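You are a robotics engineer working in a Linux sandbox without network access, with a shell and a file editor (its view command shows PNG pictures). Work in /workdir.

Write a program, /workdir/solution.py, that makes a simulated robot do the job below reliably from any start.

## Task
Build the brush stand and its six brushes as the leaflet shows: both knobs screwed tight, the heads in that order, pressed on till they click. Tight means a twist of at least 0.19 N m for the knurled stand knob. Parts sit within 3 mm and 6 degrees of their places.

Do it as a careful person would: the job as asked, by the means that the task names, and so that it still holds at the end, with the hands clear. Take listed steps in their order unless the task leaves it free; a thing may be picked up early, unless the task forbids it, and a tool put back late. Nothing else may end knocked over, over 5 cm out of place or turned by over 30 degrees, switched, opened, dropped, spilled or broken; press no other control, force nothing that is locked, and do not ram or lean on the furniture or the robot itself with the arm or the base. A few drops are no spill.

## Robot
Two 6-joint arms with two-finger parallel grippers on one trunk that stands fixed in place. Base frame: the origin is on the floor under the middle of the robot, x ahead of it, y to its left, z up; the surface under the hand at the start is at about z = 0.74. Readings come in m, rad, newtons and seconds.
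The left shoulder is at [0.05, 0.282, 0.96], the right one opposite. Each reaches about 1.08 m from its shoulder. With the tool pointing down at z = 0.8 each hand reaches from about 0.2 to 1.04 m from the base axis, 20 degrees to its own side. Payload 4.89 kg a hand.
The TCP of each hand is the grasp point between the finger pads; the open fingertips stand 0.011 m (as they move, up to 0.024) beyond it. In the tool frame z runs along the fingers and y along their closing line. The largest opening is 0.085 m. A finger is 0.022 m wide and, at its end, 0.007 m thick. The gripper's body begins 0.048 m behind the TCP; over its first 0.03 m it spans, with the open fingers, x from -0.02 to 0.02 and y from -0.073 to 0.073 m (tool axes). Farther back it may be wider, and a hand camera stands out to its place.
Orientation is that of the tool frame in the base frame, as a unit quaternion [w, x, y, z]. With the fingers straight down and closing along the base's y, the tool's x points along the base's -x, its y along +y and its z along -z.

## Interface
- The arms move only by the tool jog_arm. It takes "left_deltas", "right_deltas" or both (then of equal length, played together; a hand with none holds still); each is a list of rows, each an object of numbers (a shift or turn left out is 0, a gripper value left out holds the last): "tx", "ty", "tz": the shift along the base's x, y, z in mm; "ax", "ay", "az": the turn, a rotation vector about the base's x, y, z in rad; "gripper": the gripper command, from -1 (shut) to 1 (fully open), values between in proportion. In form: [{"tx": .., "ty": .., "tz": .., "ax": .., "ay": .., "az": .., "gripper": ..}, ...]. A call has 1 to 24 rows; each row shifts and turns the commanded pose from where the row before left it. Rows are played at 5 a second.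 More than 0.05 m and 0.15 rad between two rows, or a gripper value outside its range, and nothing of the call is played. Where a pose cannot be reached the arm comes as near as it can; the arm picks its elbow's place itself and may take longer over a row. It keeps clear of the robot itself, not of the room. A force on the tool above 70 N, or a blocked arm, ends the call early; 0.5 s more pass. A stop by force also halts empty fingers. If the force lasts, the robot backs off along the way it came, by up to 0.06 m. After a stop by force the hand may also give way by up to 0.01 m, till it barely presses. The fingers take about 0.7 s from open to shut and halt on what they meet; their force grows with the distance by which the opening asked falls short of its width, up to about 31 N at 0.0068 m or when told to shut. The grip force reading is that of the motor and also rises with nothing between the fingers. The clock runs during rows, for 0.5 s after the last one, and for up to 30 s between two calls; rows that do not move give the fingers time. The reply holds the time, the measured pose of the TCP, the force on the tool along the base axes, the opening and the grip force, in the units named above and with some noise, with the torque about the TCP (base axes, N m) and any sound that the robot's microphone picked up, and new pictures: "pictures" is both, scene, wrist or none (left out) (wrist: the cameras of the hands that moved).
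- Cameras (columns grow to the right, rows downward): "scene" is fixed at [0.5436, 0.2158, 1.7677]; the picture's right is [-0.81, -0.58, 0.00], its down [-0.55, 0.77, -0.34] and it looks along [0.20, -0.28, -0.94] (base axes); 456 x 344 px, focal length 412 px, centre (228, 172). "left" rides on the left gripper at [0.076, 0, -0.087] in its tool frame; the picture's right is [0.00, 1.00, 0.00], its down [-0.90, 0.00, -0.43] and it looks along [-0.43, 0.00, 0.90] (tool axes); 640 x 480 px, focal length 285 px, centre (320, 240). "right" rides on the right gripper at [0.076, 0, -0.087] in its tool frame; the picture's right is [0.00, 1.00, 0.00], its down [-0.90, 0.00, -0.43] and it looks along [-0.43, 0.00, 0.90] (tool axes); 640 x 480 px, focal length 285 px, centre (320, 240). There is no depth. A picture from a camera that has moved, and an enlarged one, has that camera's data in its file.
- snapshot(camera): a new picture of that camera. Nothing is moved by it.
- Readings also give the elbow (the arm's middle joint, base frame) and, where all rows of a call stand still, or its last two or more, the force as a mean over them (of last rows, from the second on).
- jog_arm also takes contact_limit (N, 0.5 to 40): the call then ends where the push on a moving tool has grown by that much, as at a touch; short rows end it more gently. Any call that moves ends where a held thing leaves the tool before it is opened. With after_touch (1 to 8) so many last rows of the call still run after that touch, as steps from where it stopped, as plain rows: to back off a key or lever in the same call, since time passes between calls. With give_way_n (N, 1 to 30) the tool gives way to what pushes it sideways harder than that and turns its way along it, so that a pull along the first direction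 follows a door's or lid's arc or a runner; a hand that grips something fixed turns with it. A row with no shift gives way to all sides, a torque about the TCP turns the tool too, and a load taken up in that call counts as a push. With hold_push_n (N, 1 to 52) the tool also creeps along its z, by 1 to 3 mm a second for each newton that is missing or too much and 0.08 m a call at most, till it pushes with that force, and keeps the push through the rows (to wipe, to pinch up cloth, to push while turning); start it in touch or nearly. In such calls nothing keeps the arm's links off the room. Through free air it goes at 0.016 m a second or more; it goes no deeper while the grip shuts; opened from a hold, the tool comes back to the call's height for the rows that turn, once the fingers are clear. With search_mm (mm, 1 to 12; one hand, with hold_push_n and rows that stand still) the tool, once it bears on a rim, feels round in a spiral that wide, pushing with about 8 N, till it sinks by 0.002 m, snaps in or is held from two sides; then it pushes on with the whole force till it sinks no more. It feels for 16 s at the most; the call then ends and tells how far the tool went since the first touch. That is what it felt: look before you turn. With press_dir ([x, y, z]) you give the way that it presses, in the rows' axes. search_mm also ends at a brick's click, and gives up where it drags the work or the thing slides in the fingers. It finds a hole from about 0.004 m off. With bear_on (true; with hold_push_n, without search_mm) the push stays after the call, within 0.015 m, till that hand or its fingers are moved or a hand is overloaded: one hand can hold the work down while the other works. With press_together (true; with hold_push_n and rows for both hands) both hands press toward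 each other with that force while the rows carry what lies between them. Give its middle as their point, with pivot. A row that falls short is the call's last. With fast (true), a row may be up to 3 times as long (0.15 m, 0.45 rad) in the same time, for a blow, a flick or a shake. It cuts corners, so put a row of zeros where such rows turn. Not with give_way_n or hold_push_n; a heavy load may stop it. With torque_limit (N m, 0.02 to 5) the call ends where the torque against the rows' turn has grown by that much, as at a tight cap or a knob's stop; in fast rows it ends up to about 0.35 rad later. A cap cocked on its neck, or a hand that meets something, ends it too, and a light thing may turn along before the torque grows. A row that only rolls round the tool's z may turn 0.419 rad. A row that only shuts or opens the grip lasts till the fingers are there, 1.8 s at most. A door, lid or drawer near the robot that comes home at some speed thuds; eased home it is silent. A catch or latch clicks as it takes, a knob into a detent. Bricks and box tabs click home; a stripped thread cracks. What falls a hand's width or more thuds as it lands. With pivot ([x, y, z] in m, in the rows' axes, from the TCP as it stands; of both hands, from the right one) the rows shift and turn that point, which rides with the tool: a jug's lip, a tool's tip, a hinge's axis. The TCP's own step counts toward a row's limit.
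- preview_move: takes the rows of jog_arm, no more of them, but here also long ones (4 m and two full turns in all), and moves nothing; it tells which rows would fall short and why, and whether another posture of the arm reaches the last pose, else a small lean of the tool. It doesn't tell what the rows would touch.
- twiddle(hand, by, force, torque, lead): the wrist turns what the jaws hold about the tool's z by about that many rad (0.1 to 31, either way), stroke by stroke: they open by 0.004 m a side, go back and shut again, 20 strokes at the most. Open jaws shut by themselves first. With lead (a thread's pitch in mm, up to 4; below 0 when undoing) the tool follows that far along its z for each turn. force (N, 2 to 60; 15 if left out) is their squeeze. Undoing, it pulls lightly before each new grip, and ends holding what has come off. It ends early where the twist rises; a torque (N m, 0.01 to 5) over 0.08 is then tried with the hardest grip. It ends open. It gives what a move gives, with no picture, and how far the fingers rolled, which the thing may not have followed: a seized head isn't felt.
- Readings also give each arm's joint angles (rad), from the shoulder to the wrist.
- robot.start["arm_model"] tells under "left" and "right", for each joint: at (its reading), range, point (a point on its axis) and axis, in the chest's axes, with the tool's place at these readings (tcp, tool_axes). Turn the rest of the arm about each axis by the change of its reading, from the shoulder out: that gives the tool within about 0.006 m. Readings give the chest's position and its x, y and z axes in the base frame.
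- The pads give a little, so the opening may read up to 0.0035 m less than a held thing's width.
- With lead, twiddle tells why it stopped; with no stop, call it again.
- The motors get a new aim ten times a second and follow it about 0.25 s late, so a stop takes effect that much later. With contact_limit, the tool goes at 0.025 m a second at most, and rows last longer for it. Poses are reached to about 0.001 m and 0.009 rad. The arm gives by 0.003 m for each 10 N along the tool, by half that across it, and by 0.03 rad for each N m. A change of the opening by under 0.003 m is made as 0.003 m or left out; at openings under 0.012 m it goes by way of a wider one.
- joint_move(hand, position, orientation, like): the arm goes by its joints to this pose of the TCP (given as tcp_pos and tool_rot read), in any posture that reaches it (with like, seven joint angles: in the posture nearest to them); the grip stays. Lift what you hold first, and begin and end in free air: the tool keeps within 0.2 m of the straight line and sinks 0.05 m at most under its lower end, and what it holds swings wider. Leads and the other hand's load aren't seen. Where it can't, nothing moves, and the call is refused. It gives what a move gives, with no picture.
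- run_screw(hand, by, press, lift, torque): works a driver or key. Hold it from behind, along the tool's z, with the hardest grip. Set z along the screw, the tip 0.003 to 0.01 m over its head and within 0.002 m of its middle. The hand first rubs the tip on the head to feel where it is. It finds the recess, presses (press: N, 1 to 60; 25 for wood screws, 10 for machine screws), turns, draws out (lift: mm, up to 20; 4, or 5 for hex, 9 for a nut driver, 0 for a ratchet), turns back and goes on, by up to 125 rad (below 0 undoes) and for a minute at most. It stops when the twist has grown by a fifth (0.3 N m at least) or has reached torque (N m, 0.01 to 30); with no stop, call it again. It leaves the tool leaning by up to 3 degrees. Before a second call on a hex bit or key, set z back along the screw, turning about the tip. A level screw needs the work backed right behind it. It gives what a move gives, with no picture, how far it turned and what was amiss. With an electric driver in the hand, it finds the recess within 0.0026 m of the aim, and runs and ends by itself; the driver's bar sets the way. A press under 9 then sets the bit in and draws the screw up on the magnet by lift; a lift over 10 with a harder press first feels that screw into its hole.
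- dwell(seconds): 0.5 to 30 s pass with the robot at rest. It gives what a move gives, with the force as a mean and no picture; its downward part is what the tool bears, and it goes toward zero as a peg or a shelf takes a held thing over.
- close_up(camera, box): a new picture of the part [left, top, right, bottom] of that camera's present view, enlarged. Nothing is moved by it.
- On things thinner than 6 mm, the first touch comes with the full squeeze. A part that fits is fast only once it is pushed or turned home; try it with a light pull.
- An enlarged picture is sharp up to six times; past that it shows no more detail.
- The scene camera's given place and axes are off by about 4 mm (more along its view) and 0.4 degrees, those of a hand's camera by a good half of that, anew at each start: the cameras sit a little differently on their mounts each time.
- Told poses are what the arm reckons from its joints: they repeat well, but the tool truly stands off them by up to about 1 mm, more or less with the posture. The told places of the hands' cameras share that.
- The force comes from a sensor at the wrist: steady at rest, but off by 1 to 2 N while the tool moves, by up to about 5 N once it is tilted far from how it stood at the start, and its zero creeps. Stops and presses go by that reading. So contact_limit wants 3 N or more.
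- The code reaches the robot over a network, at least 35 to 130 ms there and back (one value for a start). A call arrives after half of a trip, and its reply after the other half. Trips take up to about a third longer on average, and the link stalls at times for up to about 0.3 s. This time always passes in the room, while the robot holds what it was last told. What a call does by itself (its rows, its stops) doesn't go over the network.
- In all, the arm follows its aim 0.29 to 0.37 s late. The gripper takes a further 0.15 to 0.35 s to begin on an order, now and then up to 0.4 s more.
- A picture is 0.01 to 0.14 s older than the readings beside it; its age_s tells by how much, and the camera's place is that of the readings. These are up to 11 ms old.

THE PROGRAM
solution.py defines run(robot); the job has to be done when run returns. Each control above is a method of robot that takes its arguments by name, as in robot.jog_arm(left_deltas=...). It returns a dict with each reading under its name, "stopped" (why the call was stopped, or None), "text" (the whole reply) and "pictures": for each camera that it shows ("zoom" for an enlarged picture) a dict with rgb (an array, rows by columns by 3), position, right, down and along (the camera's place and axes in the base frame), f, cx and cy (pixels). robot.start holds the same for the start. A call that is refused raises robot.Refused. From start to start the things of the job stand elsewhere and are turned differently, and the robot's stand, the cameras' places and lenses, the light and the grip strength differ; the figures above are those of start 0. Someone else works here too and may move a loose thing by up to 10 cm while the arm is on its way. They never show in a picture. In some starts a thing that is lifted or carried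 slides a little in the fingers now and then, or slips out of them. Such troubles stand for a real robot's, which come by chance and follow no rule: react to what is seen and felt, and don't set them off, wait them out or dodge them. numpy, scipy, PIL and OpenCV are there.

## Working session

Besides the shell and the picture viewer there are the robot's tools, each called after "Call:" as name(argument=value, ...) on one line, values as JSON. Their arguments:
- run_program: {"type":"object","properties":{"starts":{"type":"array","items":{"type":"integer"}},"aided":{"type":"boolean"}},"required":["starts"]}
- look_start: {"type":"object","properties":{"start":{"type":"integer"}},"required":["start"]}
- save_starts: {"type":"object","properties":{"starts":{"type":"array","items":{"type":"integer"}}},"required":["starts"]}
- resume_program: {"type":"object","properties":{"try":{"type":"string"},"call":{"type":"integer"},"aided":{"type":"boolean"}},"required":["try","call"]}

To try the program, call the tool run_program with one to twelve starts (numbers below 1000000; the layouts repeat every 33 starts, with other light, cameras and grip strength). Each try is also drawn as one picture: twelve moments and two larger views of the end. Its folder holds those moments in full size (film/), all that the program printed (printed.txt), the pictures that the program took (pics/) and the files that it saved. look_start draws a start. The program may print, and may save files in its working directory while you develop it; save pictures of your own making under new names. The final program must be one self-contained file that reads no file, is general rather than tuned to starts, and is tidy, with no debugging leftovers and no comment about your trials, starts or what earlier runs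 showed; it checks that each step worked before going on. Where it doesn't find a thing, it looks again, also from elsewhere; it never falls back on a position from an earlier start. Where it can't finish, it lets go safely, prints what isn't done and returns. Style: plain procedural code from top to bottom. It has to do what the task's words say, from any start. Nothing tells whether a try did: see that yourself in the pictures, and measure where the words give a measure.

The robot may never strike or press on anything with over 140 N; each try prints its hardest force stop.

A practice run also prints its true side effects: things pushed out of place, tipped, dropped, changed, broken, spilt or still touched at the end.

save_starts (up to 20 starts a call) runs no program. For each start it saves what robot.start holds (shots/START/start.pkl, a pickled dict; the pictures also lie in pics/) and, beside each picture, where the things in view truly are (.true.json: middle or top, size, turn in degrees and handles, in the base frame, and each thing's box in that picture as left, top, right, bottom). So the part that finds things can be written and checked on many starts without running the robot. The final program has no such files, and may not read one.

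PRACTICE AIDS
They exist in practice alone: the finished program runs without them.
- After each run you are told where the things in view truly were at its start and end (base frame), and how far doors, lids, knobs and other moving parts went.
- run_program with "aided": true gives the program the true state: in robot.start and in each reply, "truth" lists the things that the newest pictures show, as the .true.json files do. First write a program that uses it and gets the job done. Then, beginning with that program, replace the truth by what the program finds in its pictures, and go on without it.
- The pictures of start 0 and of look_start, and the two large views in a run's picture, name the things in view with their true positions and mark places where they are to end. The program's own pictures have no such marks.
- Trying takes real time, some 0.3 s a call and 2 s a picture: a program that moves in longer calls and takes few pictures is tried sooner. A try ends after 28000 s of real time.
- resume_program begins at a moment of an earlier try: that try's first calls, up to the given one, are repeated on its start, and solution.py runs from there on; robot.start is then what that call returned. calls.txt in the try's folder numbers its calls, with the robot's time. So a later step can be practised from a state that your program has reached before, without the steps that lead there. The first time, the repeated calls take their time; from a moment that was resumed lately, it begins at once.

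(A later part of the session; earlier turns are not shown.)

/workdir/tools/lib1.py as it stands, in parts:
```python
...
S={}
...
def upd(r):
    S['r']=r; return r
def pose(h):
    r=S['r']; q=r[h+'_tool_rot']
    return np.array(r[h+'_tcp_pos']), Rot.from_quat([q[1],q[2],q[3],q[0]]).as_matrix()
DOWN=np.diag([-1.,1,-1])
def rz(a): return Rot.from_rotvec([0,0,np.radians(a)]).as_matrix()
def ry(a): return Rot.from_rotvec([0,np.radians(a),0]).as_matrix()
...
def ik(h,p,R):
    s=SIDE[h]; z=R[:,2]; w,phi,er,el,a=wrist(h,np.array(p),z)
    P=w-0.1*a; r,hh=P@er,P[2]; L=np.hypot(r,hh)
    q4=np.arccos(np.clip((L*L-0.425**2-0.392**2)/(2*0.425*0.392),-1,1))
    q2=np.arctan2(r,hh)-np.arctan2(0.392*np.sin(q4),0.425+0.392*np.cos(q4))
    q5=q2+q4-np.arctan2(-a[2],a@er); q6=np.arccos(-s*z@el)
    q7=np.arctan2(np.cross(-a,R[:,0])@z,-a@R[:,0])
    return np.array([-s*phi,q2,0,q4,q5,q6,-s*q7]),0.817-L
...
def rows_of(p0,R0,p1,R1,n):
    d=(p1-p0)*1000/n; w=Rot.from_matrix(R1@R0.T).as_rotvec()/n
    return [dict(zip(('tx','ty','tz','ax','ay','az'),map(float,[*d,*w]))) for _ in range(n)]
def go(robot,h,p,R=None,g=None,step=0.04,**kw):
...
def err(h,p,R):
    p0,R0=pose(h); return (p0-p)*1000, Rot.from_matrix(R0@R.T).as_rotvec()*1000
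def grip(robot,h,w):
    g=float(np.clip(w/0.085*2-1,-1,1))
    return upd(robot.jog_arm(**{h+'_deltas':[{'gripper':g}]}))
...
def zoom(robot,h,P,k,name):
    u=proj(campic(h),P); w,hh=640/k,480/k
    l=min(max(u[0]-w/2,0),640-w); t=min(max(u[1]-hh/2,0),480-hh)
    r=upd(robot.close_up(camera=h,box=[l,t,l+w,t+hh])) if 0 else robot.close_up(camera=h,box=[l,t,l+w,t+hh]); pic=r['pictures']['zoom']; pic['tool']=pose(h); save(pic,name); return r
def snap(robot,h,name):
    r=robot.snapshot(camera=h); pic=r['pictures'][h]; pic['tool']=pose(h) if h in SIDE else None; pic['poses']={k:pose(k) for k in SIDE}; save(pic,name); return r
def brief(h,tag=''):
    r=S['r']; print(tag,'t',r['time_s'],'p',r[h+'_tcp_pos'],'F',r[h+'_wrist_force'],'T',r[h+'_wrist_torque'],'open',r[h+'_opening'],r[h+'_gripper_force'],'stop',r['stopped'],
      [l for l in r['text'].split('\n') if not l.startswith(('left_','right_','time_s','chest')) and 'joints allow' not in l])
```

```bash
cd /workdir
cat > /tmp/t.py <<'E'
exec(open('tools/lib1.py').read())
def show(tag,h,p,heads,tilts):
    print(tag,h,p)
    for hd in heads:
        print('  head',hd,[f"{t}:{ik(h,np.array(p),rz(hd)@ry(-t)@DOWN)[1]*1000:.0f}" for t in tilts], ik(h,np.array(p),rz(hd)@ry(-45)@DOWN)[0].round(2))
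T=[0,15,30,45,60]
show('far post y0=.1','right',[0.816,0.254,0.84],[0,90],T)
show('far post y0=0','right',[0.816,0.154,0.84],[0,90],T)
show('post pick','right',[0.886,-0.152,0.84],[0,90],T)
show('rail y0=0','right',[0.921,0,0.85],[90],T)
show('rail y0=0','right',[0.921,-0.05,0.85],[90],T)
show('far handle','left',[0.816,-0.21,0.925],[0,-30,-45,-60],T)
show('handle pick','left',[0.886,0.15,0.9],[0,-30],T)
show('far head','left',[0.816,-0.21,0.9],[0,-20,-45],T)
show('mid head','left',[0.816,-0.02,0.9],[0,-20,-45],T)
show('knob','left',[0.816,0.054,0.87],[0],T)
show('far blusher','left',[1.011,0.391,0.78],[0,90,-90],T)
show('far blusher','left',[0.983,0.181,0.78],[0,90,-90],T)
show('far knob','right',[0.994,-0.195,0.78],[0,90,-90],T)
E
python3 /tmp/t.py
```

```text
far post y0=.1 right [0.816, 0.254, 0.84]
  head 0 ['0:-95', '15:-48', '30:-10', '45:14', '60:17'] [0.71 1.4  0.   0.37 2.43 2.05 0.54]
  head 90 ['0:-95', '15:-53', '30:-16', '45:11', '60:21'] [ 0.44  1.4   0.    0.33  2.13  0.88 -0.98]
far post y0=0 right [0.816, 0.154, 0.84]
  head 0 ['0:-32', '15:19', '30:60', '45:86', '60:90'] [0.61 1.14 0.   0.93 2.76 1.99 0.46]
  head 90 ['0:-32', '15:7', '30:41', '45:66', '60:77'] [ 0.33  1.16  0.    0.81  2.28  0.84 -1.12]
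post pick right [0.886, -0.152, 0.84]
  head 0 ['0:49', '15:110', '30:161', '45:193', '60:203'] [0.2  0.93 0.   1.41 3.11 1.71 0.14]
  head 90 ['0:49', '15:68', '30:83', '45:94', '60:98'] [-0.05  1.03  0.    0.97  1.95  0.79 -1.63]
rail y0=0 right [0.921, 0, 0.85]
  head 90 ['0:-42', '15:-14', '30:10', '45:29', '60:40'] [ 0.13  1.26  0.    0.53  1.92  0.79 -1.39]
rail y0=0 right [0.921, -0.05, 0.85]
  head 90 ['0:-21', '15:4', '30:25', '45:41', '60:51'] [ 0.07  1.19  0.    0.64  1.91  0.79 -1.47]
far handle left [0.816, -0.21, 0.925]
  head 0 ['0:-82', '15:-31', '30:12', '45:43', '60:54'] [0.67 1.16 0.   0.65 2.48 2.02 0.51]
  head -30 ['0:-82', '15:-17', '30:39', '45:80', '60:100'] [0.57 1.05 0.   0.89 2.73 1.6  0.03]
  head -45 ['0:-82', '15:-16', '30:41', '45:83', '60:105'] [ 0.51  1.04  0.    0.91  2.72  1.38 -0.2 ]
  head -60 ['0:-82', '15:-20', '30:35', '45:76', '60:95'] [ 0.46  1.06  0.    0.87  2.62  1.17 -0.44]
handle pick left [0.886, 0.15, 0.9]
  head 0 ['0:37', '15:100', '30:153', '45:192', '60:208'] [0.2  0.84 0.   1.4  3.01 1.71 0.14]
  head -30 ['0:37', '15:102', '30:158', '45:200', '60:219'] [ 0.07  0.82  0.    1.43  2.98  1.26 -0.33]
far head left [0.816, -0.21, 0.9]
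  head 0 ['0:-77', '15:-26', '30:16', '45:45', '60:54'] [0.67 1.19 0.   0.67 2.52 2.02 0.51]
  head -20 ['0:-77', '15:-15', '30:37', '45:74', '60:89'] [0.6  1.11 0.   0.86 2.73 1.75 0.18]
  head -45 ['0:-77', '15:-12', '30:45', '45:85', '60:104'] [ 0.51  1.07  0.    0.92  2.76  1.38 -0.2 ]
mid head left [0.816, -0.02, 0.9]
  head 0 ['0:31', '15:88', '30:137', '45:170', '60:183'] [0.46 0.87 0.   1.32 2.92 1.89 0.34]
  head -20 ['0:31', '15:96', '30:152', '45:192', '60:211'] [0.38 0.84 0.   1.4  3.03 1.59 0.02]
  head -45 ['0:31', '15:95', '30:151', '45:193', '60:212'] [ 0.28  0.83  0.    1.4   2.95  1.22 -0.38]
knob left [0.816, 0.054, 0.87]
  head 0 ['0:72', '15:131', '30:180', '45:213', '60:224'] [0.36 0.85 0.   1.48 3.08 1.83 0.26]
far blusher left [1.011, 0.391, 0.78]
  head 0 ['0:-27', '15:34', '30:84', '45:115', '60:122'] [-0.14  1.17  0.    1.07  3.03  1.48 -0.1 ]
  head 90 ['0:-27', '15:-31', '30:-37', '45:-46', '60:-57'] [0.07 1.57 0.   0.   1.5  2.35 1.67]
  head -90 ['0:-27', '15:-27', '30:-31', '45:-39', '60:-54'] [-0.29  1.55  0.    0.    1.27  0.83 -1.97]
far blusher left [0.983, 0.181, 0.78]
  head 0 ['0:-29', '15:30', '30:77', '45:106', '60:112'] [0.14 1.19 0.   1.03 3.   1.67 0.1 ]
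  head 90 ['0:-29', '15:-47', '30:-67', '45:-88', '60:-113'] [0.29 1.55 0.   0.   1.28 2.32 1.96]
  head -90 ['0:-29', '15:-15', '30:-4', '45:1', '60:0'] [-0.07  1.53  0.    0.1   1.55  0.79 -1.67]
far knob right [0.994, -0.195, 0.78]
  head 0 ['0:-37', '15:23', '30:71', '45:100', '60:106'] [0.12 1.2  0.   1.   2.98 1.65 0.08]
  head 90 ['0:-37', '15:-23', '30:-14', '45:-9', '60:-11'] [-0.09  1.57  0.    0.    1.49  0.79 -1.69]
  head -90 ['0:-37', '15:-53', '30:-72', '45:-92', '60:-116'] [0.27 1.55 0.   0.   1.29 2.32 1.94]
```

```bash
cd /workdir; cat >> tools/lib1.py <<'E'
def tool(heading,tilt): return rz(heading)@ry(-tilt)@DOWN
def settle(robot,h,p,R,up=0.004):
    go(robot,h,p+up*Z,R)
    p0,R0=pose(h)
    for i in range(3):
        go(robot,h,p+(up*Z if i%2 else 0),R)
        e,w=err(h,p,R)
        if i%2==0 and np.hypot(*e[:2])<0.3: break
    return e,w
def down(robot,h,d,lim=5,step=4):
    n=max(1,int(np.ceil(abs(d)*1000/step)))
    r=upd(robot.jog_arm(**{h+'_deltas':[{'tz':-d*1000/n}]*n},contact_limit=lim)); return r
def up(robot,h,d,step=30):
    n=max(1,int(np.ceil(abs(d)*1000/step)))
    return upd(robot.jog_arm(**{h+'_deltas':[{'tz':d*1000/n}]*n}))
def truth(robot,key,cam='scene'):
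    r=robot.snapshot(camera=cam)
    for t in r.get('truth',[]):
        if key in t['name']: print('   TRUE',t['name'],t['centre'],t['yaw'],t['tilt'],t['foot_top_z'])
E
cat tools/lib1.py > solution.py; cat >> solution.py <<'E'
def run(robot):
    upd(robot.start)
    T=robot.start['truth']
    y0=[t for t in T if 'rail' in t['name']][0]['centre'][1]
    h='right'; R=tool(0,45); off=-0.010*R[:,2]
    for k,(ys,yt) in enumerate([(-0.252,0.154),(-0.308,-0.154)]):
        g=np.array([0.886,y0+ys,0.758+0.042])+off
        go(robot,h,g+[0,0,0.11],R,g=-0.25)
        print(settle(robot,h,g+[0,0,0.06],R))
        down(robot,h,0.06,step=10); brief(h,'at')
        grip(robot,h,0); brief(h,'grip'); print(err(h,g,R))
        up(robot,h,0.09); brief(h,'lift')
        t=np.array([0.816,y0+yt,0.778+0.042])+off
        go(robot,h,t+[0,0,0.07],R)
        print(settle(robot,h,t+[0,0,0.006],R))
        zoom(robot,h,t-off-[0,0,0.035],3,f'post{k}')
        for i in range(7):
            r=down(robot,h,0.004,step=2); brief(h,'in'); 
            if r['stopped']: break
        print('depth',(t-pose(h)[0])*1000)
        r=upd(robot.jog_arm(right_deltas=[{}]*8,hold_push_n=20,press_dir=[0,0,-1])); brief(h,'push')
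        print('depth',(t-pose(h)[0])*1000)
        grip(robot,h,0.032); brief(h,'open')
        up(robot,h,0.08)
        truth(robot,'post')
    R=tool(90,40); off=-0.014*R[:,2]
    g=np.array([0.921,y0,0.779])+off
    go(robot,h,g+[0,0,0.15],R,g=0.3)
    print(settle(robot,h,g+[0,0,0.04],R))
    down(robot,h,0.04,step=10); brief(h,'at')
    grip(robot,h,0); brief(h,'grip'); print(err(h,g,R))
    up(robot,h,0.09); brief(h,'lift')
    t=np.array([0.816,y0,0.779+0.839-0.768])+off
    go(robot,h,t+[0,0,0.03],R)
    print(settle(robot,h,t+[0,0,0.006],R))
    snap(robot,h,'rail0')
    for i in range(8):
        r=down(robot,h,0.004,step=2); brief(h,'in'); 
        if r['stopped']: break
    print('depth',(t-pose(h)[0])*1000)
    grip(robot,h,0.055); brief(h,'open')
    up(robot,h,0.08)
    truth(robot,'rail');truth(robot,'post')
    snap(robot,h,'rail1')
E
```

```text
(no output)
```

Call:
run_program(starts=[0], aided=true)

```text
start 0: the program ran to its end; ended at 87 s after 67 calls; force stops 0; side effects: none; picture: runs/008_start0/film.png
truly, at the start (base frame, m): brush rail middle [0.921, 0.0, 0.772], turned -90.0 degrees; square stand post middle [0.886, -0.252, 0.794], turned -90.0 degrees; square stand post middle [0.886, -0.308, 0.794], turned -90.0 degrees; brush handle middle [0.766, 0.31, 0.81], turned -90.0 degrees; brush handle middle [0.766, 0.25, 0.81], turned -90.0 degrees; brush handle middle [0.826, 0.31, 0.81], turned -90.0 degrees; brush handle middle [0.826, 0.25, 0.81], turned -90.0 degrees; brush handle middle [0.886, 0.31, 0.81], turned -90.0 degrees; brush handle middle [0.886, 0.25, 0.81], turned -90.0 degrees; knurled stand knob middle [0.749, -0.308, 0.767], turned 102.0 degrees; knurled stand knob middle [0.97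, -0.335, 0.749], turned 121.0 degrees; powder brush head middle [0.713, 0.287, 0.773], turned -80.0 degrees; blusher brush head middle [0.734, 0.145, 0.77], turned 151.0 degrees; buffing brush head middle [0.642, -0.073, 0.77], turned 103.0 degrees; highlighter brush head middle [0.635, 0.06, 0.769], turned 14.0 degrees; blending brush head middle [0.639, -0.184, 0.766], turned 72.0 degrees
truly, at the end (base frame, m): brush rail middle [0.817, 0.001, 0.836], turned -90.0 degrees; square stand post middle [0.816, 0.155, 0.804], turned -90.0 degrees; square stand post middle [0.816, -0.155, 0.804], turned -90.0 degrees; brush handle middle [0.766, 0.31, 0.81], turned -90.0 degrees; brush handle middle [0.766, 0.25, 0.81], turned -90.0 degrees; brush handle middle [0.826, 0.31, 0.81], turned -90.0 degrees; brush handle middle [0.826, 0.25, 0.81], turned -90.0 degrees; brush handle middle [0.886, 0.31, 0.81], turned -90.0 degrees; brush handle middle [0.886, 0.25, 0.81], turned -90.0 degrees; knurled stand knob middle [0.749, -0.308, 0.767], turned 102.0 degrees; knurled stand knob middle [0.97, -0.335, 0.749], turned 121.0 degrees; powder brush head middle [0.709, 0.286, 0.772], turned -135.0 degrees; blusher brush head middle [0.736, 0.149, 0.77], turned 88.0 degrees; buffing brush head middle [0.646, -0.072, 0.769], turned 40.0 degrees; highlighter brush head middle [0.636, 0.057, 0.769], turned -57.0 degrees; blending brush head middle [0.639, -0.182, 0.766], turned 74.0 degrees
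1, 0.817] F [-0.4, -1.2, 1.3] T [0.09, 0.01, 0.14] open 0.016 30.8 stop stopped in row 2 (right hand): the force on the tool changed by as much as was asked; the commanded pose now lies on the row's line, as far along as the tool got ["stopped in row 2 (right hand): the force on the tool changed by as much as was asked; the commanded pose now lies on the row's line, as far along as the tool got"]
depth [-0.0711  0.1    10.0711]
push t 54.8 p [0.8084, -0.1541, 0.8166] F [-2.3, -2.6, 20.3] T [0.06, 0.01, 0.15] open 0.016 31.3 stop None []
depth [ 0.5289  0.1    10.4711]
open t 56.5 p [0.8086, -0.1541, 0.8158] F [-0.1, -1.6, 0.4] T [0.15, 0.05, 0.19] open 0.032 0.0 stop None []
   TRUE square stand post [0.815, 0.155, 0.804] -90.0 0 [0.768, 0.841]
   TRUE square stand post [0.816, -0.155, 0.804] -90.0 0 [0.768, 0.841]
(array([-0.5   , -0.401 ,  0.2754]), array([-4.0934,  3.9865,  1.451 ]))
at t 69.5 p [0.9205, -0.0094, 0.7901] F [-1.2, -1.0, -1.4] T [0.23, -0.19, -0.07] open 0.056 0.1 stop None []
grip t 71.6 p [0.9203, -0.0094, 0.7899] F [-0.6, -0.9, -1.4] T [0.25, -0.15, -0.06] open 0.0358 30.7 stop None []
(array([-0.7   , -0.401 ,  0.1754]), array([-4.0934,  3.9865,  1.451 ]))
lift t 72.9 p [0.9207, -0.009, 0.8795] F [-0.6, -1.0, -3.2] T [0.33, -0.12, -0.05] open 0.0358 30.8 stop None []
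(array([ 0.7   ,  0.299 , -0.3246]), array([-8.564 ,  5.0762, -5.6772]))
in t 80.7 p [0.8169, -0.0085, 0.8622] F [-1.4, -0.2, -0.8] T [0.28, -0.21, -0.1] open 0.0358 30.9 stop None []
in t 81.8 p [0.8168, -0.0085, 0.8588] F [-1.2, -0.5, -0.8] T [0.39, -0.19, -0.08] open 0.0358 30.6 stop None []
in t 82.9 p [0.8167, -0.0088, 0.8541] F [-0.7, -0.7, -0.5] T [0.39, -0.14, -0.04] open 0.0358 30.8 stop None []
in t 84.2 p [0.8169, -0.0088, 0.8541] F [-0.9, -1.0, 0.1] T [0.33, -0.15, -0.04] open 0.0358 30.5 stop stopped in row 2 (right hand): the force on the tool changed by as much as was asked; the commanded pose now lies on the row's line, as far along as the tool got ["stopped in row 2 (right hand): the force on the tool changed by as much as was asked; the commanded pose now lies on the row's line, as far along as the tool got"]
depth [-0.9    -0.199   6.6246]
open t 85.5 p [0.8168, -0.0087, 0.8541] F [-0.7, -0.8, -1.3] T [0.18, -0.14, -0.04] open 0.0547 0.0 stop None []
   TRUE brush rail [0.817, 0.001, 0.836] -90.0 3 [0.823, 0.85]
   TRUE square stand post [0.816, 0.155, 0.804] -90.0 0 [0.768, 0.841]
   TRUE square stand post [0.816, -0.155, 0.804] -90.0 0 [0.768, 0.841]
```

```bash
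cd /workdir; R=$(ls -d runs/* | tail -1); echo $R; cut -c1-260 $R/printed.txt | head -42
```

```text
runs/008_start0
(array([ 0.2711, -0.2   ,  0.4289]), array([ 1.8474, 10.275 ,  0.7652]))
at t 9.2 p [0.8792, -0.2523, 0.8073] F [-0.4, -1.5, 0.2] T [0.14, -0.01, 0.17] open 0.032 0.0 stop None []
grip t 10.7 p [0.8793, -0.2522, 0.8071] F [-0.2, -0.5, 0.1] T [0.1, -0.03, 0.13] open 0.016 31.0 stop None []
(array([ 0.3711, -0.2   ,  0.0289]), array([ 1.8474, 10.275 ,  0.7652]))
lift t 12.0 p [0.8791, -0.2524, 0.8972] F [-0.2, -1.6, -1.7] T [0.15, -0.12, 0.18] open 0.016 31.1 stop None []
(array([-0.5289,  0.3   , -0.3711]), array([-3.379 ,  1.3552,  2.9306]))
in t 20.0 p [0.8086, 0.1543, 0.8284] F [-0.7, -1.8, 0.0] T [0.19, -0.01, 0.22] open 0.016 30.6 stop None []
in t 21.1 p [0.8086, 0.1543, 0.8273] F [-1.2, -1.7, 3.9] T [0.1, 0.05, 0.18] open 0.016 31.1 stop None []
in t 22.5 p [0.8085, 0.1544, 0.8273] F [-0.7, -1.4, 1.2] T [0.12, 0.0, 0.18] open 0.016 30.5 stop stopped in row 2 (right hand): the force on the tool changed by as much as was asked; the commanded pose now lies on the row's line, as far along as the tool got 
depth [ 0.4289 -0.4    -0.2289]
push t 24.8 p [0.8085, 0.1551, 0.8167] F [0.0, 1.7, 2.8] T [0.33, -0.07, 0.2] open 0.016 31.3 stop None []
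depth [ 0.4289 -1.1    10.3711]
open t 26.5 p [0.8085, 0.1551, 0.8166] F [-0.9, -2.1, 0.0] T [0.21, -0.06, 0.22] open 0.032 0.1 stop None []
   TRUE square stand post [0.815, 0.155, 0.804] -90.0 0 [0.768, 0.841]
   TRUE square stand post [0.886, -0.308, 0.794] -90.0 0 [0.758, 0.831]
(array([ 0.1711, -0.3   , -0.7711]), array([-1.8473, -0.4926, -0.7652]))
at t 37.9 p [0.879, -0.3085, 0.807] F [-0.5, -1.8, 0.3] T [0.16, 0.01, 0.19] open 0.032 0.1 stop None []
grip t 39.4 p [0.8791, -0.3084, 0.807] F [0.0, -1.3, 0.4] T [0.12, 0.0, 0.17] open 0.016 30.9 stop None []
(array([ 0.1711, -0.4   , -0.0711]), array([-1.8473, -0.4926, -0.7652]))
lift t 40.7 p [0.8788, -0.3085, 0.8964] F [-0.2, -1.5, -1.2] T [0.13, -0.08, 0.16] open 0.016 30.6 stop None []
(array([-0.3289,  0.1   ,  0.1289]), array([ 2.6141,  7.6665, -1.0828]))
in t 47.6 p [0.809, -0.154, 0.8294] F [-0.9, -1.5, 0.1] T [0.15, -0.01, 0.17] open 0.016 31.2 stop None []
in t 48.7 p [0.8089, -0.1539, 0.8262] F [0.2, -2.1, 0.7] T [0.16, 0.09, 0.21] open 0.016 30.8 stop None []
in t 50.0 p [0.8089, -0.1541, 0.8214] F [-0.6, -1.5, 0.2] T [0.14, 0.04, 0.17] open 0.016 31.0 stop None []
in t 51.1 p [0.809, -0.1541, 0.8175] F [-0.6, -1.3, -0.1] T [0.12, 0.0, 0.15] open 0.016 30.7 stop None []
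in t 52.5 p [0.809, -0.1541, 0.817] F [-0.4, -1.2, 1.3] T [0.09, 0.01, 0.14] open 0.016 30.8 stop stopped in row 2 (right hand): the force on the tool changed by as much as was asked; the commanded pose now lies on the row's line, as far along as the tool got 
depth [-0.0711  0.1    10.0711]
push t 54.8 p [0.8084, -0.1541, 0.8166] F [-2.3, -2.6, 20.3] T [0.06, 0.01, 0.15] open 0.016 31.3 stop None []
depth [ 0.5289  0.1    10.4711]
open t 56.5 p [0.8086, -0.1541, 0.8158] F [-0.1, -1.6, 0.4] T [0.15, 0.05, 0.19] open 0.032 0.0 stop None []
   TRUE square stand post [0.815, 0.155, 0.804] -90.0 0 [0.768, 0.841]
   TRUE square stand post [0.816, -0.155, 0.804] -90.0 0 [0.768, 0.841]
(array([-0.5   , -0.401 ,  0.2754]), array([-4.0934,  3.9865,  1.451 ]))
at t 69.5 p [0.9205, -0.0094, 0.7901] F [-1.2, -1.0, -1.4] T [0.23, -0.19, -0.07] open 0.056 0.1 stop None []
grip t 71.6 p [0.9203, -0.0094, 0.7899] F [-0.6, -0.9, -1.4] T [0.25, -0.15, -0.06] open 0.0358 30.7 stop None []
(array([-0.7   , -0.401 ,  0.1754]), array([-4.0934,  3.9865,  1.451 ]))
lift t 72.9 p [0.9207, -0.009, 0.8795] F [-0.6, -1.0, -3.2] T [0.33, -0.12, -0.05] open 0.0358 30.8 stop None []
(array([ 0.7   ,  0.299 , -0.3246]), array([-8.564 ,  5.0762, -5.6772]))
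in t 80.7 p [0.8169, -0.0085, 0.8622] F [-1.4, -0.2, -0.8] T [0.28, -0.21, -0.1] open 0.0358 30.9 stop None []
in t 81.8 p [0.8168, -0.0085, 0.8588] F [-1.2, -0.5, -0.8] T [0.39, -0.19, -0.08] open 0.0358 30.6 stop None []
in t 82.9 p [0.8167, -0.0088, 0.8541] F [-0.7, -0.7, -0.5] T [0.39, -0.14, -0.04] open 0.0358 30.8 stop None []
in t 84.2 p [0.8169, -0.0088, 0.8541] F [-0.9, -1.0, 0.1] T [0.33, -0.15, -0.04] open 0.0358 30.5 stop stopped in row 2 (right hand): the force on the tool changed by as much as was asked; the commanded pose now lies on the row's line, as far along as the tool
```

```bash
cd /workdir
cat >> tools/lib1.py <<'E'
_f=[]
def print(*a):
    if not _f: _f.append(open('log.txt','w',buffering=1))
    _f[0].write(' '.join(map(str,a))+'\n')
E
cat tools/lib1.py > solution.py; cat >> solution.py <<'E'
class Tr:
    def __init__(s,r): s.r=r; s.p,s.R=pose('right')
    def jog_arm(s,right_deltas,**k):
        for d in right_deltas:
            s.p=s.p+np.array([d.get(a,0) for a in('tx','ty','tz')])/1000
            s.R=Rot.from_rotvec([d.get(a,0) for a in('ax','ay','az')]).as_matrix()@s.R
        return s.r.jog_arm(right_deltas=right_deltas,**k)
def run(robot):
    upd(robot.start); tr=Tr(robot); h='right'
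    def show(tag):
        e,w=err(h,tr.p,tr.R); print(tag.ljust(8),e.round(1),w.round(0))
    for p,R in [([0.816,0,0.95],tool(90,40)),([0.92,0,0.93],tool(90,40)),([0.816,0.15,0.93],tool(0,45)),([0.8,-0.2,0.93],tool(0,0))]:
        go(tr,h,p,R); show('arrive')
        upd(tr.jog_arm([{}])); show('zero')
        for i in range(2):
            upd(tr.jog_arm([{'tz':4}])); show('up4')
            upd(tr.jog_arm([{'tz':-4}])); show('dn4')
        upd(tr.jog_arm([{'tz':4}]*4)); show('up16')
        upd(tr.jog_arm([{'tz':-2}]*8,contact_limit=5)); show('dn16c')
        upd(tr.jog_arm([{'tz':4,'az':0.004}])); show('up4 az4')
        upd(tr.jog_arm([{'tz':-4}])); show('dn4')
        upd(tr.jog_arm([{'az':0.03},{'az':-0.03}])); show('wiggle')
E
```

```text
(no output)
```

Call:
run_program(starts=[0], aided=true)

```text
start 0: the program ran to its end; ended at 61 s after 44 calls; force stops 0; side effects: none; picture: runs/009_start0/film.png
truly, at the start (base frame, m): brush rail middle [0.921, 0.0, 0.772], turned -90.0 degrees; square stand post middle [0.886, -0.252, 0.794], turned -90.0 degrees; square stand post middle [0.886, -0.308, 0.794], turned -90.0 degrees; brush handle middle [0.766, 0.31, 0.81], turned -90.0 degrees; brush handle middle [0.766, 0.25, 0.81], turned -90.0 degrees; brush handle middle [0.826, 0.31, 0.81], turned -90.0 degrees; brush handle middle [0.826, 0.25, 0.81], turned -90.0 degrees; brush handle middle [0.886, 0.31, 0.81], turned -90.0 degrees; brush handle middle [0.886, 0.25, 0.81], turned -90.0 degrees; knurled stand knob middle [0.749, -0.308, 0.767], turned 102.0 degrees; knurled stand knob middle [0.97, -0.335, 0.749], turned 121.0 degrees; powder brush head middle [0.713, 0.287, 0.773], turned -80.0 degrees; blusher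 brush head middle [0.734, 0.145, 0.77], turned 151.0 degrees; buffing brush head middle [0.642, -0.073, 0.77], turned 103.0 degrees; highlighter brush head middle [0.635, 0.06, 0.769], turned 14.0 degrees; blending brush head middle [0.639, -0.184, 0.766], turned 72.0 degrees
truly, at the end (base frame, m): brush rail middle [0.921, 0.0, 0.772], turned -90.0 degrees; square stand post middle [0.886, -0.252, 0.794], turned -90.0 degrees; square stand post middle [0.886, -0.308, 0.794], turned -90.0 degrees; brush handle middle [0.766, 0.31, 0.81], turned -90.0 degrees; brush handle middle [0.766, 0.25, 0.81], turned -90.0 degrees; brush handle middle [0.826, 0.31, 0.81], turned -90.0 degrees; brush handle middle [0.826, 0.25, 0.81], turned -90.0 degrees; brush handle middle [0.886, 0.31, 0.81], turned -90.0 degrees; brush handle middle [0.886, 0.25, 0.81], turned -90.0 degrees; knurled stand knob middle [0.749, -0.308, 0.767], turned 102.0 degrees; knurled stand knob middle [0.97, -0.335, 0.749], turned 121.0 degrees; powder brush head middle [0.713, 0.287, 0.773], turned -80.0 degrees; blusher brush head middle [0.734, 0.145, 0.77], turned 151.0 degrees; buffing brush head middle [0.642, -0.073, 0.77], turned 103.0 degrees; highlighter brush head middle [0.635, 0.06, 0.769], turned 14.0 degrees; blending brush head middle [0.639, -0.184, 0.766], turned 72.0 degrees
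```

```bash
cd /workdir; R=$(ls -d runs/* | tail -1); echo $R; cut -c1-200 $R/log.txt
```

```text
runs/009_start0
arrive   [-0.2  1.   0.4] [-1.  2. -1.]
zero     [-0.1  0.8  0.2] [-1. -1. -2.]
up4      [-0.1  0.6  0.2] [ 0.  0. -1.]
dn4      [ 0.   0.9 -0.1] [-1. -1. -2.]
up4      [-0.1  0.8  0.1] [ 0.  0. -1.]
dn4      [ 0.   1.  -0.2] [-1. -1. -2.]
up16     [0.  0.8 0.6] [-1. -1. -2.]
dn16c    [0.1 0.7 0.6] [-1. -1. -2.]
up4 az4  [0.  0.6 0.3] [ 0.  0. -5.]
dn4      [0.2 0.7 0.2] [ 2. -1. -4.]
wiggle   [0.2 0.7 0.2] [0. 0. 4.]
arrive   [0.3 0.5 1.7] [1. 0. 4.]
zero     [0.3 0.5 0.6] [1. 0. 4.]
up4      [0.2 0.6 0.7] [1. 0. 4.]
dn4      [0.3 0.6 0.6] [1. 0. 4.]
up4      [0.2 0.6 0.7] [1. 0. 4.]
dn4      [0.2 0.5 0.4] [1. 0. 4.]
up16     [0.3 0.5 0.8] [1. 0. 4.]
dn16c    [0.4 0.5 0.5] [1. 0. 4.]
up4 az4  [0.2 0.3 0.1] [ 1.  0. -0.]
dn4      [0.1 0.3 0.7] [ 1.  0. -0.]
wiggle   [0.3 0.4 0.3] [ 1. -0.  1.]
arrive   [1.  1.4 0.5] [ 2. -1. -0.]
zero     [1.  1.6 0.6] [ 2. -1.  2.]
up4      [0.9 1.4 0.9] [ 2. -1.  2.]
dn4      [1.1 1.4 0.7] [ 2. -1.  2.]
up4      [0.9 1.5 0.2] [ 2. -1.  2.]
dn4      [1.  1.5 0.8] [ 2. -1.  2.]
up16     [1.  1.3 0.4] [ 0. -1. -1.]
dn16c    [1.1 1.5 0.6] [ 2. -1.  2.]
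up4 az4  [1.4 1.7 0.9] [ 2. -1. -2.]
dn4      [1.2 1.9 0.3] [ 2. -1. -2.]
wiggle   [1.  1.8 0.6] [ 1. -1.  4.]
arrive   [0.8 1.8 1.6] [ 4. -3.  6.]
zero     [1.  2.  1.2] [ 2. -1.  6.]
up4      [1.2 1.9 1. ] [ 2. -1.  6.]
dn4      [1.  1.9 1.2] [ 2. -1.  6.]
up4      [1.1 1.8 0.2] [ 2. -1.  6.]
dn4      [1.1 1.9 0.4] [ 2. -1.  6.]
up16     [1.2 1.8 0.6] [ 2. -1.  6.]
dn16c    [0.9 2.3 0.9] [ 2. -1.  6.]
up4 az4  [0.8 2.2 1.1] [ 2. -1.  2.]
dn4      [0.9 2.2 0.9] [ 2. -1.  2.]
wiggle   [0.9 2.2 1. ] [ 2. -1.  2.]
```

```bash
cd /workdir; cat tools/lib1.py > solution.py; cat >> solution.py <<'E'
def run(robot):
    upd(robot.start); h='right'
    def show(tag):
        e,w=err(h,p,R); return f"{tag} {e.round(1)} {w.round(0)} |"
    for p,R in [([0.816,0,0.95],tool(90,40)),([0.92,0,0.93],tool(90,40)),([0.816,0.15,0.93],tool(0,45)),([0.8,-0.2,0.93],tool(0,0))]:
        p=np.array(p)
        go(robot,h,p,R); print(show('arrive'))
        for d,a in ((0.012,0.06),(0.03,0.14)):
            s=''
            for i in range(4):
                p0,R0=pose(h); p1=p0+d*Z; R1=Rot.from_rotvec(a*Z).as_matrix()@R0
                upd(robot.jog_arm(right_deltas=rows_of(p0,R0,p1,R1,1)+rows_of(p1,R1,p,R,1))); s+=show('')
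            print(d,s)
        s=''
        for i in range(3):
            q=Rot.from_matrix(R).as_quat(); t=S['r']['time_s']
            upd(robot.joint_move(hand=h,position=list(map(float,p)),orientation=[float(q[3]),*map(float,q[:3])],like=S['r'][h+'_joint angles'])); s+=show(f"{S['r']['time_s']-t:.1f}s")
        print('jm',s)
        s=''
        for i in range(2):
            upd(robot.jog_arm(right_deltas=[{'tz':4}]*2+[{'tz':-4}]*2)); s+=show('')
        print('after',s)
E
```

```text
(no output)
```

Call:
run_program(starts=[0], aided=true)

```text
start 0: the program crashed; ended at 26 s after 21 calls; force stops 0; side effects: none; picture: runs/010_start0/film.png
truly, at the start (base frame, m): brush rail middle [0.921, 0.0, 0.772], turned -90.0 degrees; square stand post middle [0.886, -0.252, 0.794], turned -90.0 degrees; square stand post middle [0.886, -0.308, 0.794], turned -90.0 degrees; brush handle middle [0.766, 0.31, 0.81], turned -90.0 degrees; brush handle middle [0.766, 0.25, 0.81], turned -90.0 degrees; brush handle middle [0.826, 0.31, 0.81], turned -90.0 degrees; brush handle middle [0.826, 0.25, 0.81], turned -90.0 degrees; brush handle middle [0.886, 0.31, 0.81], turned -90.0 degrees; brush handle middle [0.886, 0.25, 0.81], turned -90.0 degrees; knurled stand knob middle [0.749, -0.308, 0.767], turned 102.0 degrees; knurled stand knob middle [0.97, -0.335, 0.749], turned 121.0 degrees; powder brush head middle [0.713, 0.287, 0.773], turned -80.0 degrees; blusher brush head middle [0.734, 0.145, 0.77], turned 151.0 degrees; buffing brush head middle [0.642, -0.073, 0.77], turned 103.0 degrees; highlighter brush head middle [0.635, 0.06, 0.769], turned 14.0 degrees; blending brush head middle [0.639, -0.184, 0.766], turned 72.0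 degrees
truly, at the end (base frame, m): brush rail middle [0.921, 0.0, 0.772], turned -90.0 degrees; square stand post middle [0.886, -0.252, 0.794], turned -90.0 degrees; square stand post middle [0.886, -0.308, 0.794], turned -90.0 degrees; brush handle middle [0.766, 0.31, 0.81], turned -90.0 degrees; brush handle middle [0.766, 0.25, 0.81], turned -90.0 degrees; brush handle middle [0.826, 0.31, 0.81], turned -90.0 degrees; brush handle middle [0.826, 0.25, 0.81], turned -90.0 degrees; brush handle middle [0.886, 0.31, 0.81], turned -90.0 degrees; brush handle middle [0.886, 0.25, 0.81], turned -90.0 degrees; knurled stand knob middle [0.749, -0.308, 0.767], turned 102.0 degrees; knurled stand knob middle [0.97, -0.335, 0.749], turned 121.0 degrees; powder brush head middle [0.713, 0.287, 0.773], turned -80.0 degrees; blusher brush head middle [0.734, 0.145, 0.77], turned 151.0 degrees; buffing brush head middle [0.642, -0.073, 0.77], turned 103.0 degrees; highlighter brush head middle [0.635, 0.06, 0.769], turned 14.0 degrees; blending brush head middle [0.639, -0.184, 0.766], turned 72.0 degrees
Traceback (most recent call last):
  File "solution.py", line 108, in run
    upd(robot.jog_arm(right_deltas=rows_of(p0,R0,p1,R1,1)+rows_of(p1,R1,p,R,1))); s+=show('')
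        ~~~~~~~~~~~~~^^^^^^^^^^^^^^^^^^^^^^^^^^^^^^^^^^^^^^^^^^^^^^^^^^^^^^^^^^
Refused: row 2 steps farther than a row can; nothing moved
```

```bash
cd /workdir; R=$(ls -d runs/* | tail -1); echo $R; cut -c1-200 $R/log.txt
```

```text
runs/010_start0
arrive [-0.2  1.   0.4] [-1.  2. -1.] |
0.012  [ 0.1 -0.4  0.3] [ 2. -5.  1.] | [ 0.5 -0.3 -1. ] [-4.  4.  0.] | [0.1 0.8 1.2] [-1.  2. -1.] | [-0.6 -0.5 -0.3] [ 0. -1.  4.] |
0.03  [ 0.7 -0.  -0.2] [6. 3. 1.] | [-0.5 -0.2  0.5] [-1. -6. -5.] | [0.1 0.4 0.7] [ 4. -0.  0.] | [ 0.6 -0.5 -1.7] [-4.  1.  0.] |
jm 0.9s [-0.2 -0.2  0.5] [-4.  4.  0.] |0.9s [-0.1 -0.2  0.3] [-4.  4.  0.] |0.9s [-0.1 -0.2  0.4] [-4.  4.  0.] |
after  [-0.1 -0.2  0.1] [-3.  4. -2.] | [-0.2 -0.3  0.3] [-3.  4. -2.] |
arrive [-0.7  0.5  0.2] [ 0. -0.  1.] |
0.012  [ 0.9 -0.1  0. ] [-1. -3.  4.] | [ 0.  -0.1  0.4] [ 7. -2. -2.] | [-0.1 -0.1 -2. ] [-4.  3. -4.] | [-0.6  0.2  0.7] [-2. -0.  1.] |
```

```bash
cd /workdir; cat tools/lib1.py > solution.py; cat >> solution.py <<'E'
def run(robot):
    upd(robot.start); h='right'
    go(robot,h,[0.816,0,0.95],tool(30,40))
    upd(robot.jog_arm(right_deltas=[{}]))
    p,R=pose(h)
    def stair(row,n,rot=False,**kw):
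        s=''; last=None
        for i in range(n):
            upd(robot.jog_arm(right_deltas=row,**kw)); e,w=err(h,p,R)
            v=w.round(0) if rot else e.round(1)
            s+=' '+(str(v) if last is None or abs(v-last).max()>(1.5 if rot else 0.15) else '.'); last=v
        print(row,kw,s)
    stair([{'tx':0.25}],14); stair([{'tx':-0.25}],14)
    stair([{'ty':0.25}],10); stair([{'ty':-0.25}],10)
    stair([{'az':0.002}],12,True); stair([{'az':-0.002}],12,True)
    stair([{'tx':0.25,'tz':6},{'tz':-6}],10)
    stair([{'tx':-0.25,'tz':2},{'tz':-2}],10,contact_limit=5)
    stair([{'az':0.052},{'az':-0.05}],10,True)
    stair([{'tx':0.25}],8,give_way_n=20)
E
```

```text
(no output)
```

Call:
run_program(starts=[0], aided=true)

```text
start 0: the program ran to its end; ended at 111 s after 112 calls; force stops 0; side effects: none; picture: runs/011_start0/film.png
truly, at the start (base frame, m): brush rail middle [0.921, 0.0, 0.772], turned -90.0 degrees; square stand post middle [0.886, -0.252, 0.794], turned -90.0 degrees; square stand post middle [0.886, -0.308, 0.794], turned -90.0 degrees; brush handle middle [0.766, 0.31, 0.81], turned -90.0 degrees; brush handle middle [0.766, 0.25, 0.81], turned -90.0 degrees; brush handle middle [0.826, 0.31, 0.81], turned -90.0 degrees; brush handle middle [0.826, 0.25, 0.81], turned -90.0 degrees; brush handle middle [0.886, 0.31, 0.81], turned -90.0 degrees; brush handle middle [0.886, 0.25, 0.81], turned -90.0 degrees; knurled stand knob middle [0.749, -0.308, 0.767], turned 102.0 degrees; knurled stand knob middle [0.97, -0.335, 0.749], turned 121.0 degrees; powder brush head middle [0.713, 0.287, 0.773], turned -80.0 degrees; blusher brush head middle [0.734, 0.145, 0.77], turned 151.0 degrees; buffing brush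 head middle [0.642, -0.073, 0.77], turned 103.0 degrees; highlighter brush head middle [0.635, 0.06, 0.769], turned 14.0 degrees; blending brush head middle [0.639, -0.184, 0.766], turned 72.0 degrees
truly, at the end (base frame, m): brush rail middle [0.921, 0.0, 0.772], turned -90.0 degrees; square stand post middle [0.886, -0.252, 0.794], turned -90.0 degrees; square stand post middle [0.886, -0.308, 0.794], turned -90.0 degrees; brush handle middle [0.766, 0.31, 0.81], turned -90.0 degrees; brush handle middle [0.766, 0.25, 0.81], turned -90.0 degrees; brush handle middle [0.826, 0.31, 0.81], turned -90.0 degrees; brush handle middle [0.826, 0.25, 0.81], turned -90.0 degrees; brush handle middle [0.886, 0.31, 0.81], turned -90.0 degrees; brush handle middle [0.886, 0.25, 0.81], turned -90.0 degrees; knurled stand knob middle [0.97, -0.335, 0.749], turned 121.0 degrees; powder brush head middle [0.713, 0.287, 0.773], turned -80.0 degrees; blusher brush head middle [0.734, 0.145, 0.77], turned 151.0 degrees; buffing brush head middle [0.642, -0.073, 0.77], turned 103.0 degrees; highlighter brush head middle [0.635, 0.06, 0.769], turned 14.0 degrees; blending brush head middle [0.639, -0.184, 0.766], turned 72.0 degrees; concealer brush head middle [0.652, 0.226, 0.765], turned -82.0 degrees
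```

```bash
cd /workdir; R=$(ls -d runs/* | tail -1); echo $R; cut -c1-400 $R/log.txt
```

```text
runs/011_start0
[{'tx': 0.25}] {}  [ 0.  -0.1 -0.1] [0.7 0.3 0.1] [ 0.9  0.5 -0.1] . . . [1.3 0.  0.2] . [ 2.1  0.4 -0.2] . . . . .
[{'tx': -0.25}] {}  [ 2.1  0.3 -0.1] . . . . . . [ 1.3 -0.4  0. ] . [0.7 0.7 0. ] . . . [ 0.  -0.1  0.3]
[{'ty': 0.25}] {}  [-0.1  0.   0.2] . [0.  1.5 0.1] . . . . . . [-0.5  2.3  0.2]
[{'ty': -0.25}] {}  [-0.4  2.2  0.2] . [0.4 1.3 0.1] . . . . . [0.7 0.4 0.1] [-0.2  0.   0.3]
[{'az': 0.002}] {}  [0. 0. 0.] . . . [ 1. -1. 11.] [-1. -1.  8.] [ 1. -1. 11.] [-1. -1.  8.] [ 1. -1. 17.] [-1. -2. 17.] . [ 1. -1. 17.]
[{'az': -0.002}] {}  [-1. -2. 17.] [ 1. -1. 17.] [-1. -2. 17.] . [-1. -1.  8.] . [ 1. -1. 11.] [-1. -1.  8.] [ 1. -1. 11.] [ 0. -2. -0.] . .
[{'tx': 0.25, 'tz': 6}, {'tz': -6}] {}  [-0.1  0.   0.5] [0.5 0.3 0.6] [0.5 0.5 0.4] . [ 1.2 -0.2  0.5] [1.8 0.3 0.3] . . [1.7 0.3 0.1] [ 1.7  0.1 -0.3]
[{'tx': -0.25, 'tz': 2}, {'tz': -2}] {'contact_limit': 5}  [ 1.6  0.1 -0.5] [ 1.6  0.1 -0.1] [ 1.5  0.1 -0.4] . . [ 1.4  0.1 -0.1] [ 1.2  0.1 -0.1] [0.4 0.  0. ] . [ 0.3  0.  -0.3]
[{'az': 0.052}, {'az': -0.05}] {}  [  4. -10.   3.] [ 2. -9.  2.] [ 1. -9.  4.] [ 2. -9.  6.] [-0. -9.  8.] [ 1. -9. 10.] [ 7. -3. 13.] [ 5. -4. 14.] [ 6. -4. 17.] [ 3. -3. 18.]
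[{'tx': 0.25}] {'give_way_n': 20}  [0.  0.1 0. ] . [0.8 0.8 0.1] . [ 1.4 -0.1  0.1] . . .
```

```bash
cd /workdir
cat >> tools/lib1.py <<'E'
def push(robot,h,f,n=8,**kw):
    return upd(robot.jog_arm(**{h+'_deltas':[{}]*n},hold_push_n=f,press_dir=[0,0,-1],**kw))
def aim(robot,h,tip,target,R):
    go(robot,h,target-R@tip+0.004*Z,R)
    for i in range(3):
        p0,R0=pose(h); e=target-(p0+R0@tip)
        if i and np.hypot(*e[:2])<0.0005: break
        upd(robot.jog_arm(**{h+'_deltas':rows_of(p0,R0,p0+e,R0,1)}))
    p0,R0=pose(h); return (p0+R0@tip-target)*1000
E
cat tools/lib1.py > solution.py; cat >> solution.py <<'E'
def run(robot):
    upd(robot.start)
    y0=0
    h='right'; R=tool(0,45); off=-0.010*R[:,2]
    for k,(ys,yt) in enumerate([(-0.252,0.155),(-0.308,-0.155)]):
        g=np.array([0.886,y0+ys,0.758+0.042])+off
        go(robot,h,g+[0,0,0.11],R,g=-0.25)
        go(robot,h,g+[0,0,0.06],R);go(robot,h,g,R)
        grip(robot,h,0); p,Rm=pose(h); tip=Rm.T@(np.array([0.886,y0+ys,0.758])-p); tip[1]=0
        up(robot,h,0.09)
        t=np.array([0.816,y0+yt,0.778])
        go(robot,h,t-R@tip+[0,0,0.07],R)
        print(aim(robot,h,tip,t+0.003*Z,R))
        down(robot,h,0.016,step=2); brief(h,'in'); push(robot,h,12); brief(h,'push')
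        grip(robot,h,0.032); up(robot,h,0.08)
    R=tool(90,40); off=-0.014*R[:,2]
    g=np.array([0.921,y0,0.779])+off
    go(robot,h,g+[0,0,0.15],R,g=0.3)
    go(robot,h,g+[0,0,0.04],R);go(robot,h,g,R)
    grip(robot,h,0); p,Rm=pose(h)
    ends=[Rm.T@(np.array([0.921,y0+s*0.155,0.768])-p) for s in (1,-1)]
    for e in ends: e[1]=0
    up(robot,h,0.09); tip=(ends[0]+ends[1])/2
    t=np.array([0.816,y0,0.841])
    go(robot,h,t-R@tip+[0,0,0.03],R)
    print(aim(robot,h,tip,t+0.005*Z,R))
    p,Rm=pose(h); print([(p+Rm@e-t)*1000 for e in ends])
    down(robot,h,0.025,step=2); brief(h,'in')
    p,Rm=pose(h); print([(p+Rm@e-t)*1000 for e in ends])
    push(robot,h,8); brief(h,'push')
    p,Rm=pose(h); print([(p+Rm@e-t)*1000 for e in ends])
    grip(robot,h,0.055); up(robot,h,0.08)
    truth(robot,'rail');truth(robot,'post')
    R=DOWN; g=np.array([0.749,-0.308,0.758+0.007+0.024])
    go(robot,h,g+[0,0,0.15],R,g=0.1); go(robot,h,g+[0,0,0.04],R); go(robot,h,g,R)
    grip(robot,h,0); brief(h,'knob'); p,Rm=pose(h); tip=Rm.T@(np.array([0.749,-0.308,0.758])-p); tip[1]=0
    up(robot,h,0.1); zoom(robot,h,pose(h)[0]-0.02*Z,4,'knob_in')
    t=np.array([0.816,y0-0.155,0.841])
    go(robot,h,t-R@tip+[0,0,0.02],R)
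    print(aim(robot,h,tip,t+0.004*Z,R))
    zoom(robot,h,t,4,'knob_over')
    down(robot,h,0.016,step=2); brief(h,'in'); p,Rm=pose(h); print((p+Rm@tip-t)*1000)
    push(robot,h,6); brief(h,'push'); p,Rm=pose(h); print((p+Rm@tip-t)*1000)
    for i in range(3):
        r=upd(robot.twiddle(hand=h,by=31,torque=0.3,lead=1.25)); brief(h,'tw'); p,Rm=pose(h); print((p+Rm@tip-t)*1000)
        zoom(robot,h,t,4,f'knob_tw{i}')
    up(robot,h,0.08); truth(robot,'knob')
E
```

```text
(no output)
```

Call:
run_program(starts=[0], aided=true)

```text
start 0: the program ran to its end; ended at 177 s after 61 calls; force stops 0; side effects: none; picture: runs/012_start0/film.png
truly, at the start (base frame, m): brush rail middle [0.921, 0.0, 0.772], turned -90.0 degrees; square stand post middle [0.886, -0.252, 0.794], turned -90.0 degrees; square stand post middle [0.886, -0.308, 0.794], turned -90.0 degrees; brush handle middle [0.766, 0.31, 0.81], turned -90.0 degrees; brush handle middle [0.766, 0.25, 0.81], turned -90.0 degrees; brush handle middle [0.826, 0.31, 0.81], turned -90.0 degrees; brush handle middle [0.826, 0.25, 0.81], turned -90.0 degrees; brush handle middle [0.886, 0.31, 0.81], turned -90.0 degrees; brush handle middle [0.886, 0.25, 0.81], turned -90.0 degrees; knurled stand knob middle [0.749, -0.308, 0.767], turned 102.0 degrees; knurled stand knob middle [0.97, -0.335, 0.749], turned 121.0 degrees; powder brush head middle [0.713, 0.287, 0.773], turned -80.0 degrees; blusher brush head middle [0.734, 0.145, 0.77], turned 151.0 degrees; buffing brush head middle [0.642, -0.073, 0.77], turned 103.0 degrees; highlighter brush head middle [0.635, 0.06, 0.769], turned 14.0 degrees; blending brush head middle [0.639, -0.184, 0.766], turned 72.0 degrees
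truly, at the end (base frame, m): brush rail middle [0.816, 0.0, 0.827], turned -90.0 degrees; square stand post middle [0.816, 0.155, 0.804], turned -90.0 degrees; square stand post middle [0.816, -0.155, 0.804], turned -88.0 degrees; brush handle middle [0.766, 0.31, 0.81], turned -90.0 degrees; brush handle middle [0.766, 0.25, 0.81], turned -90.0 degrees; brush handle middle [0.826, 0.31, 0.81], turned -90.0 degrees; brush handle middle [0.826, 0.25, 0.81], turned -90.0 degrees; brush handle middle [0.886, 0.31, 0.81], turned -90.0 degrees; brush handle middle [0.886, 0.25, 0.81], turned -90.0 degrees; knurled stand knob middle [0.809, -0.303, 0.767], turned 98.0 degrees; knurled stand knob middle [0.97, -0.335, 0.749], turned 121.0 degrees; powder brush head middle [0.709, 0.286, 0.772], turned -135.0 degrees; blusher brush head middle [0.736, 0.149, 0.77], turned 88.0 degrees; buffing brush head middle [0.646, -0.072, 0.769], turned 40.0 degrees; highlighter brush head middle [0.636, 0.057, 0.769], turned -57.0 degrees; blending brush head middle [0.639, -0.182, 0.766], turned 74.0 degrees
```

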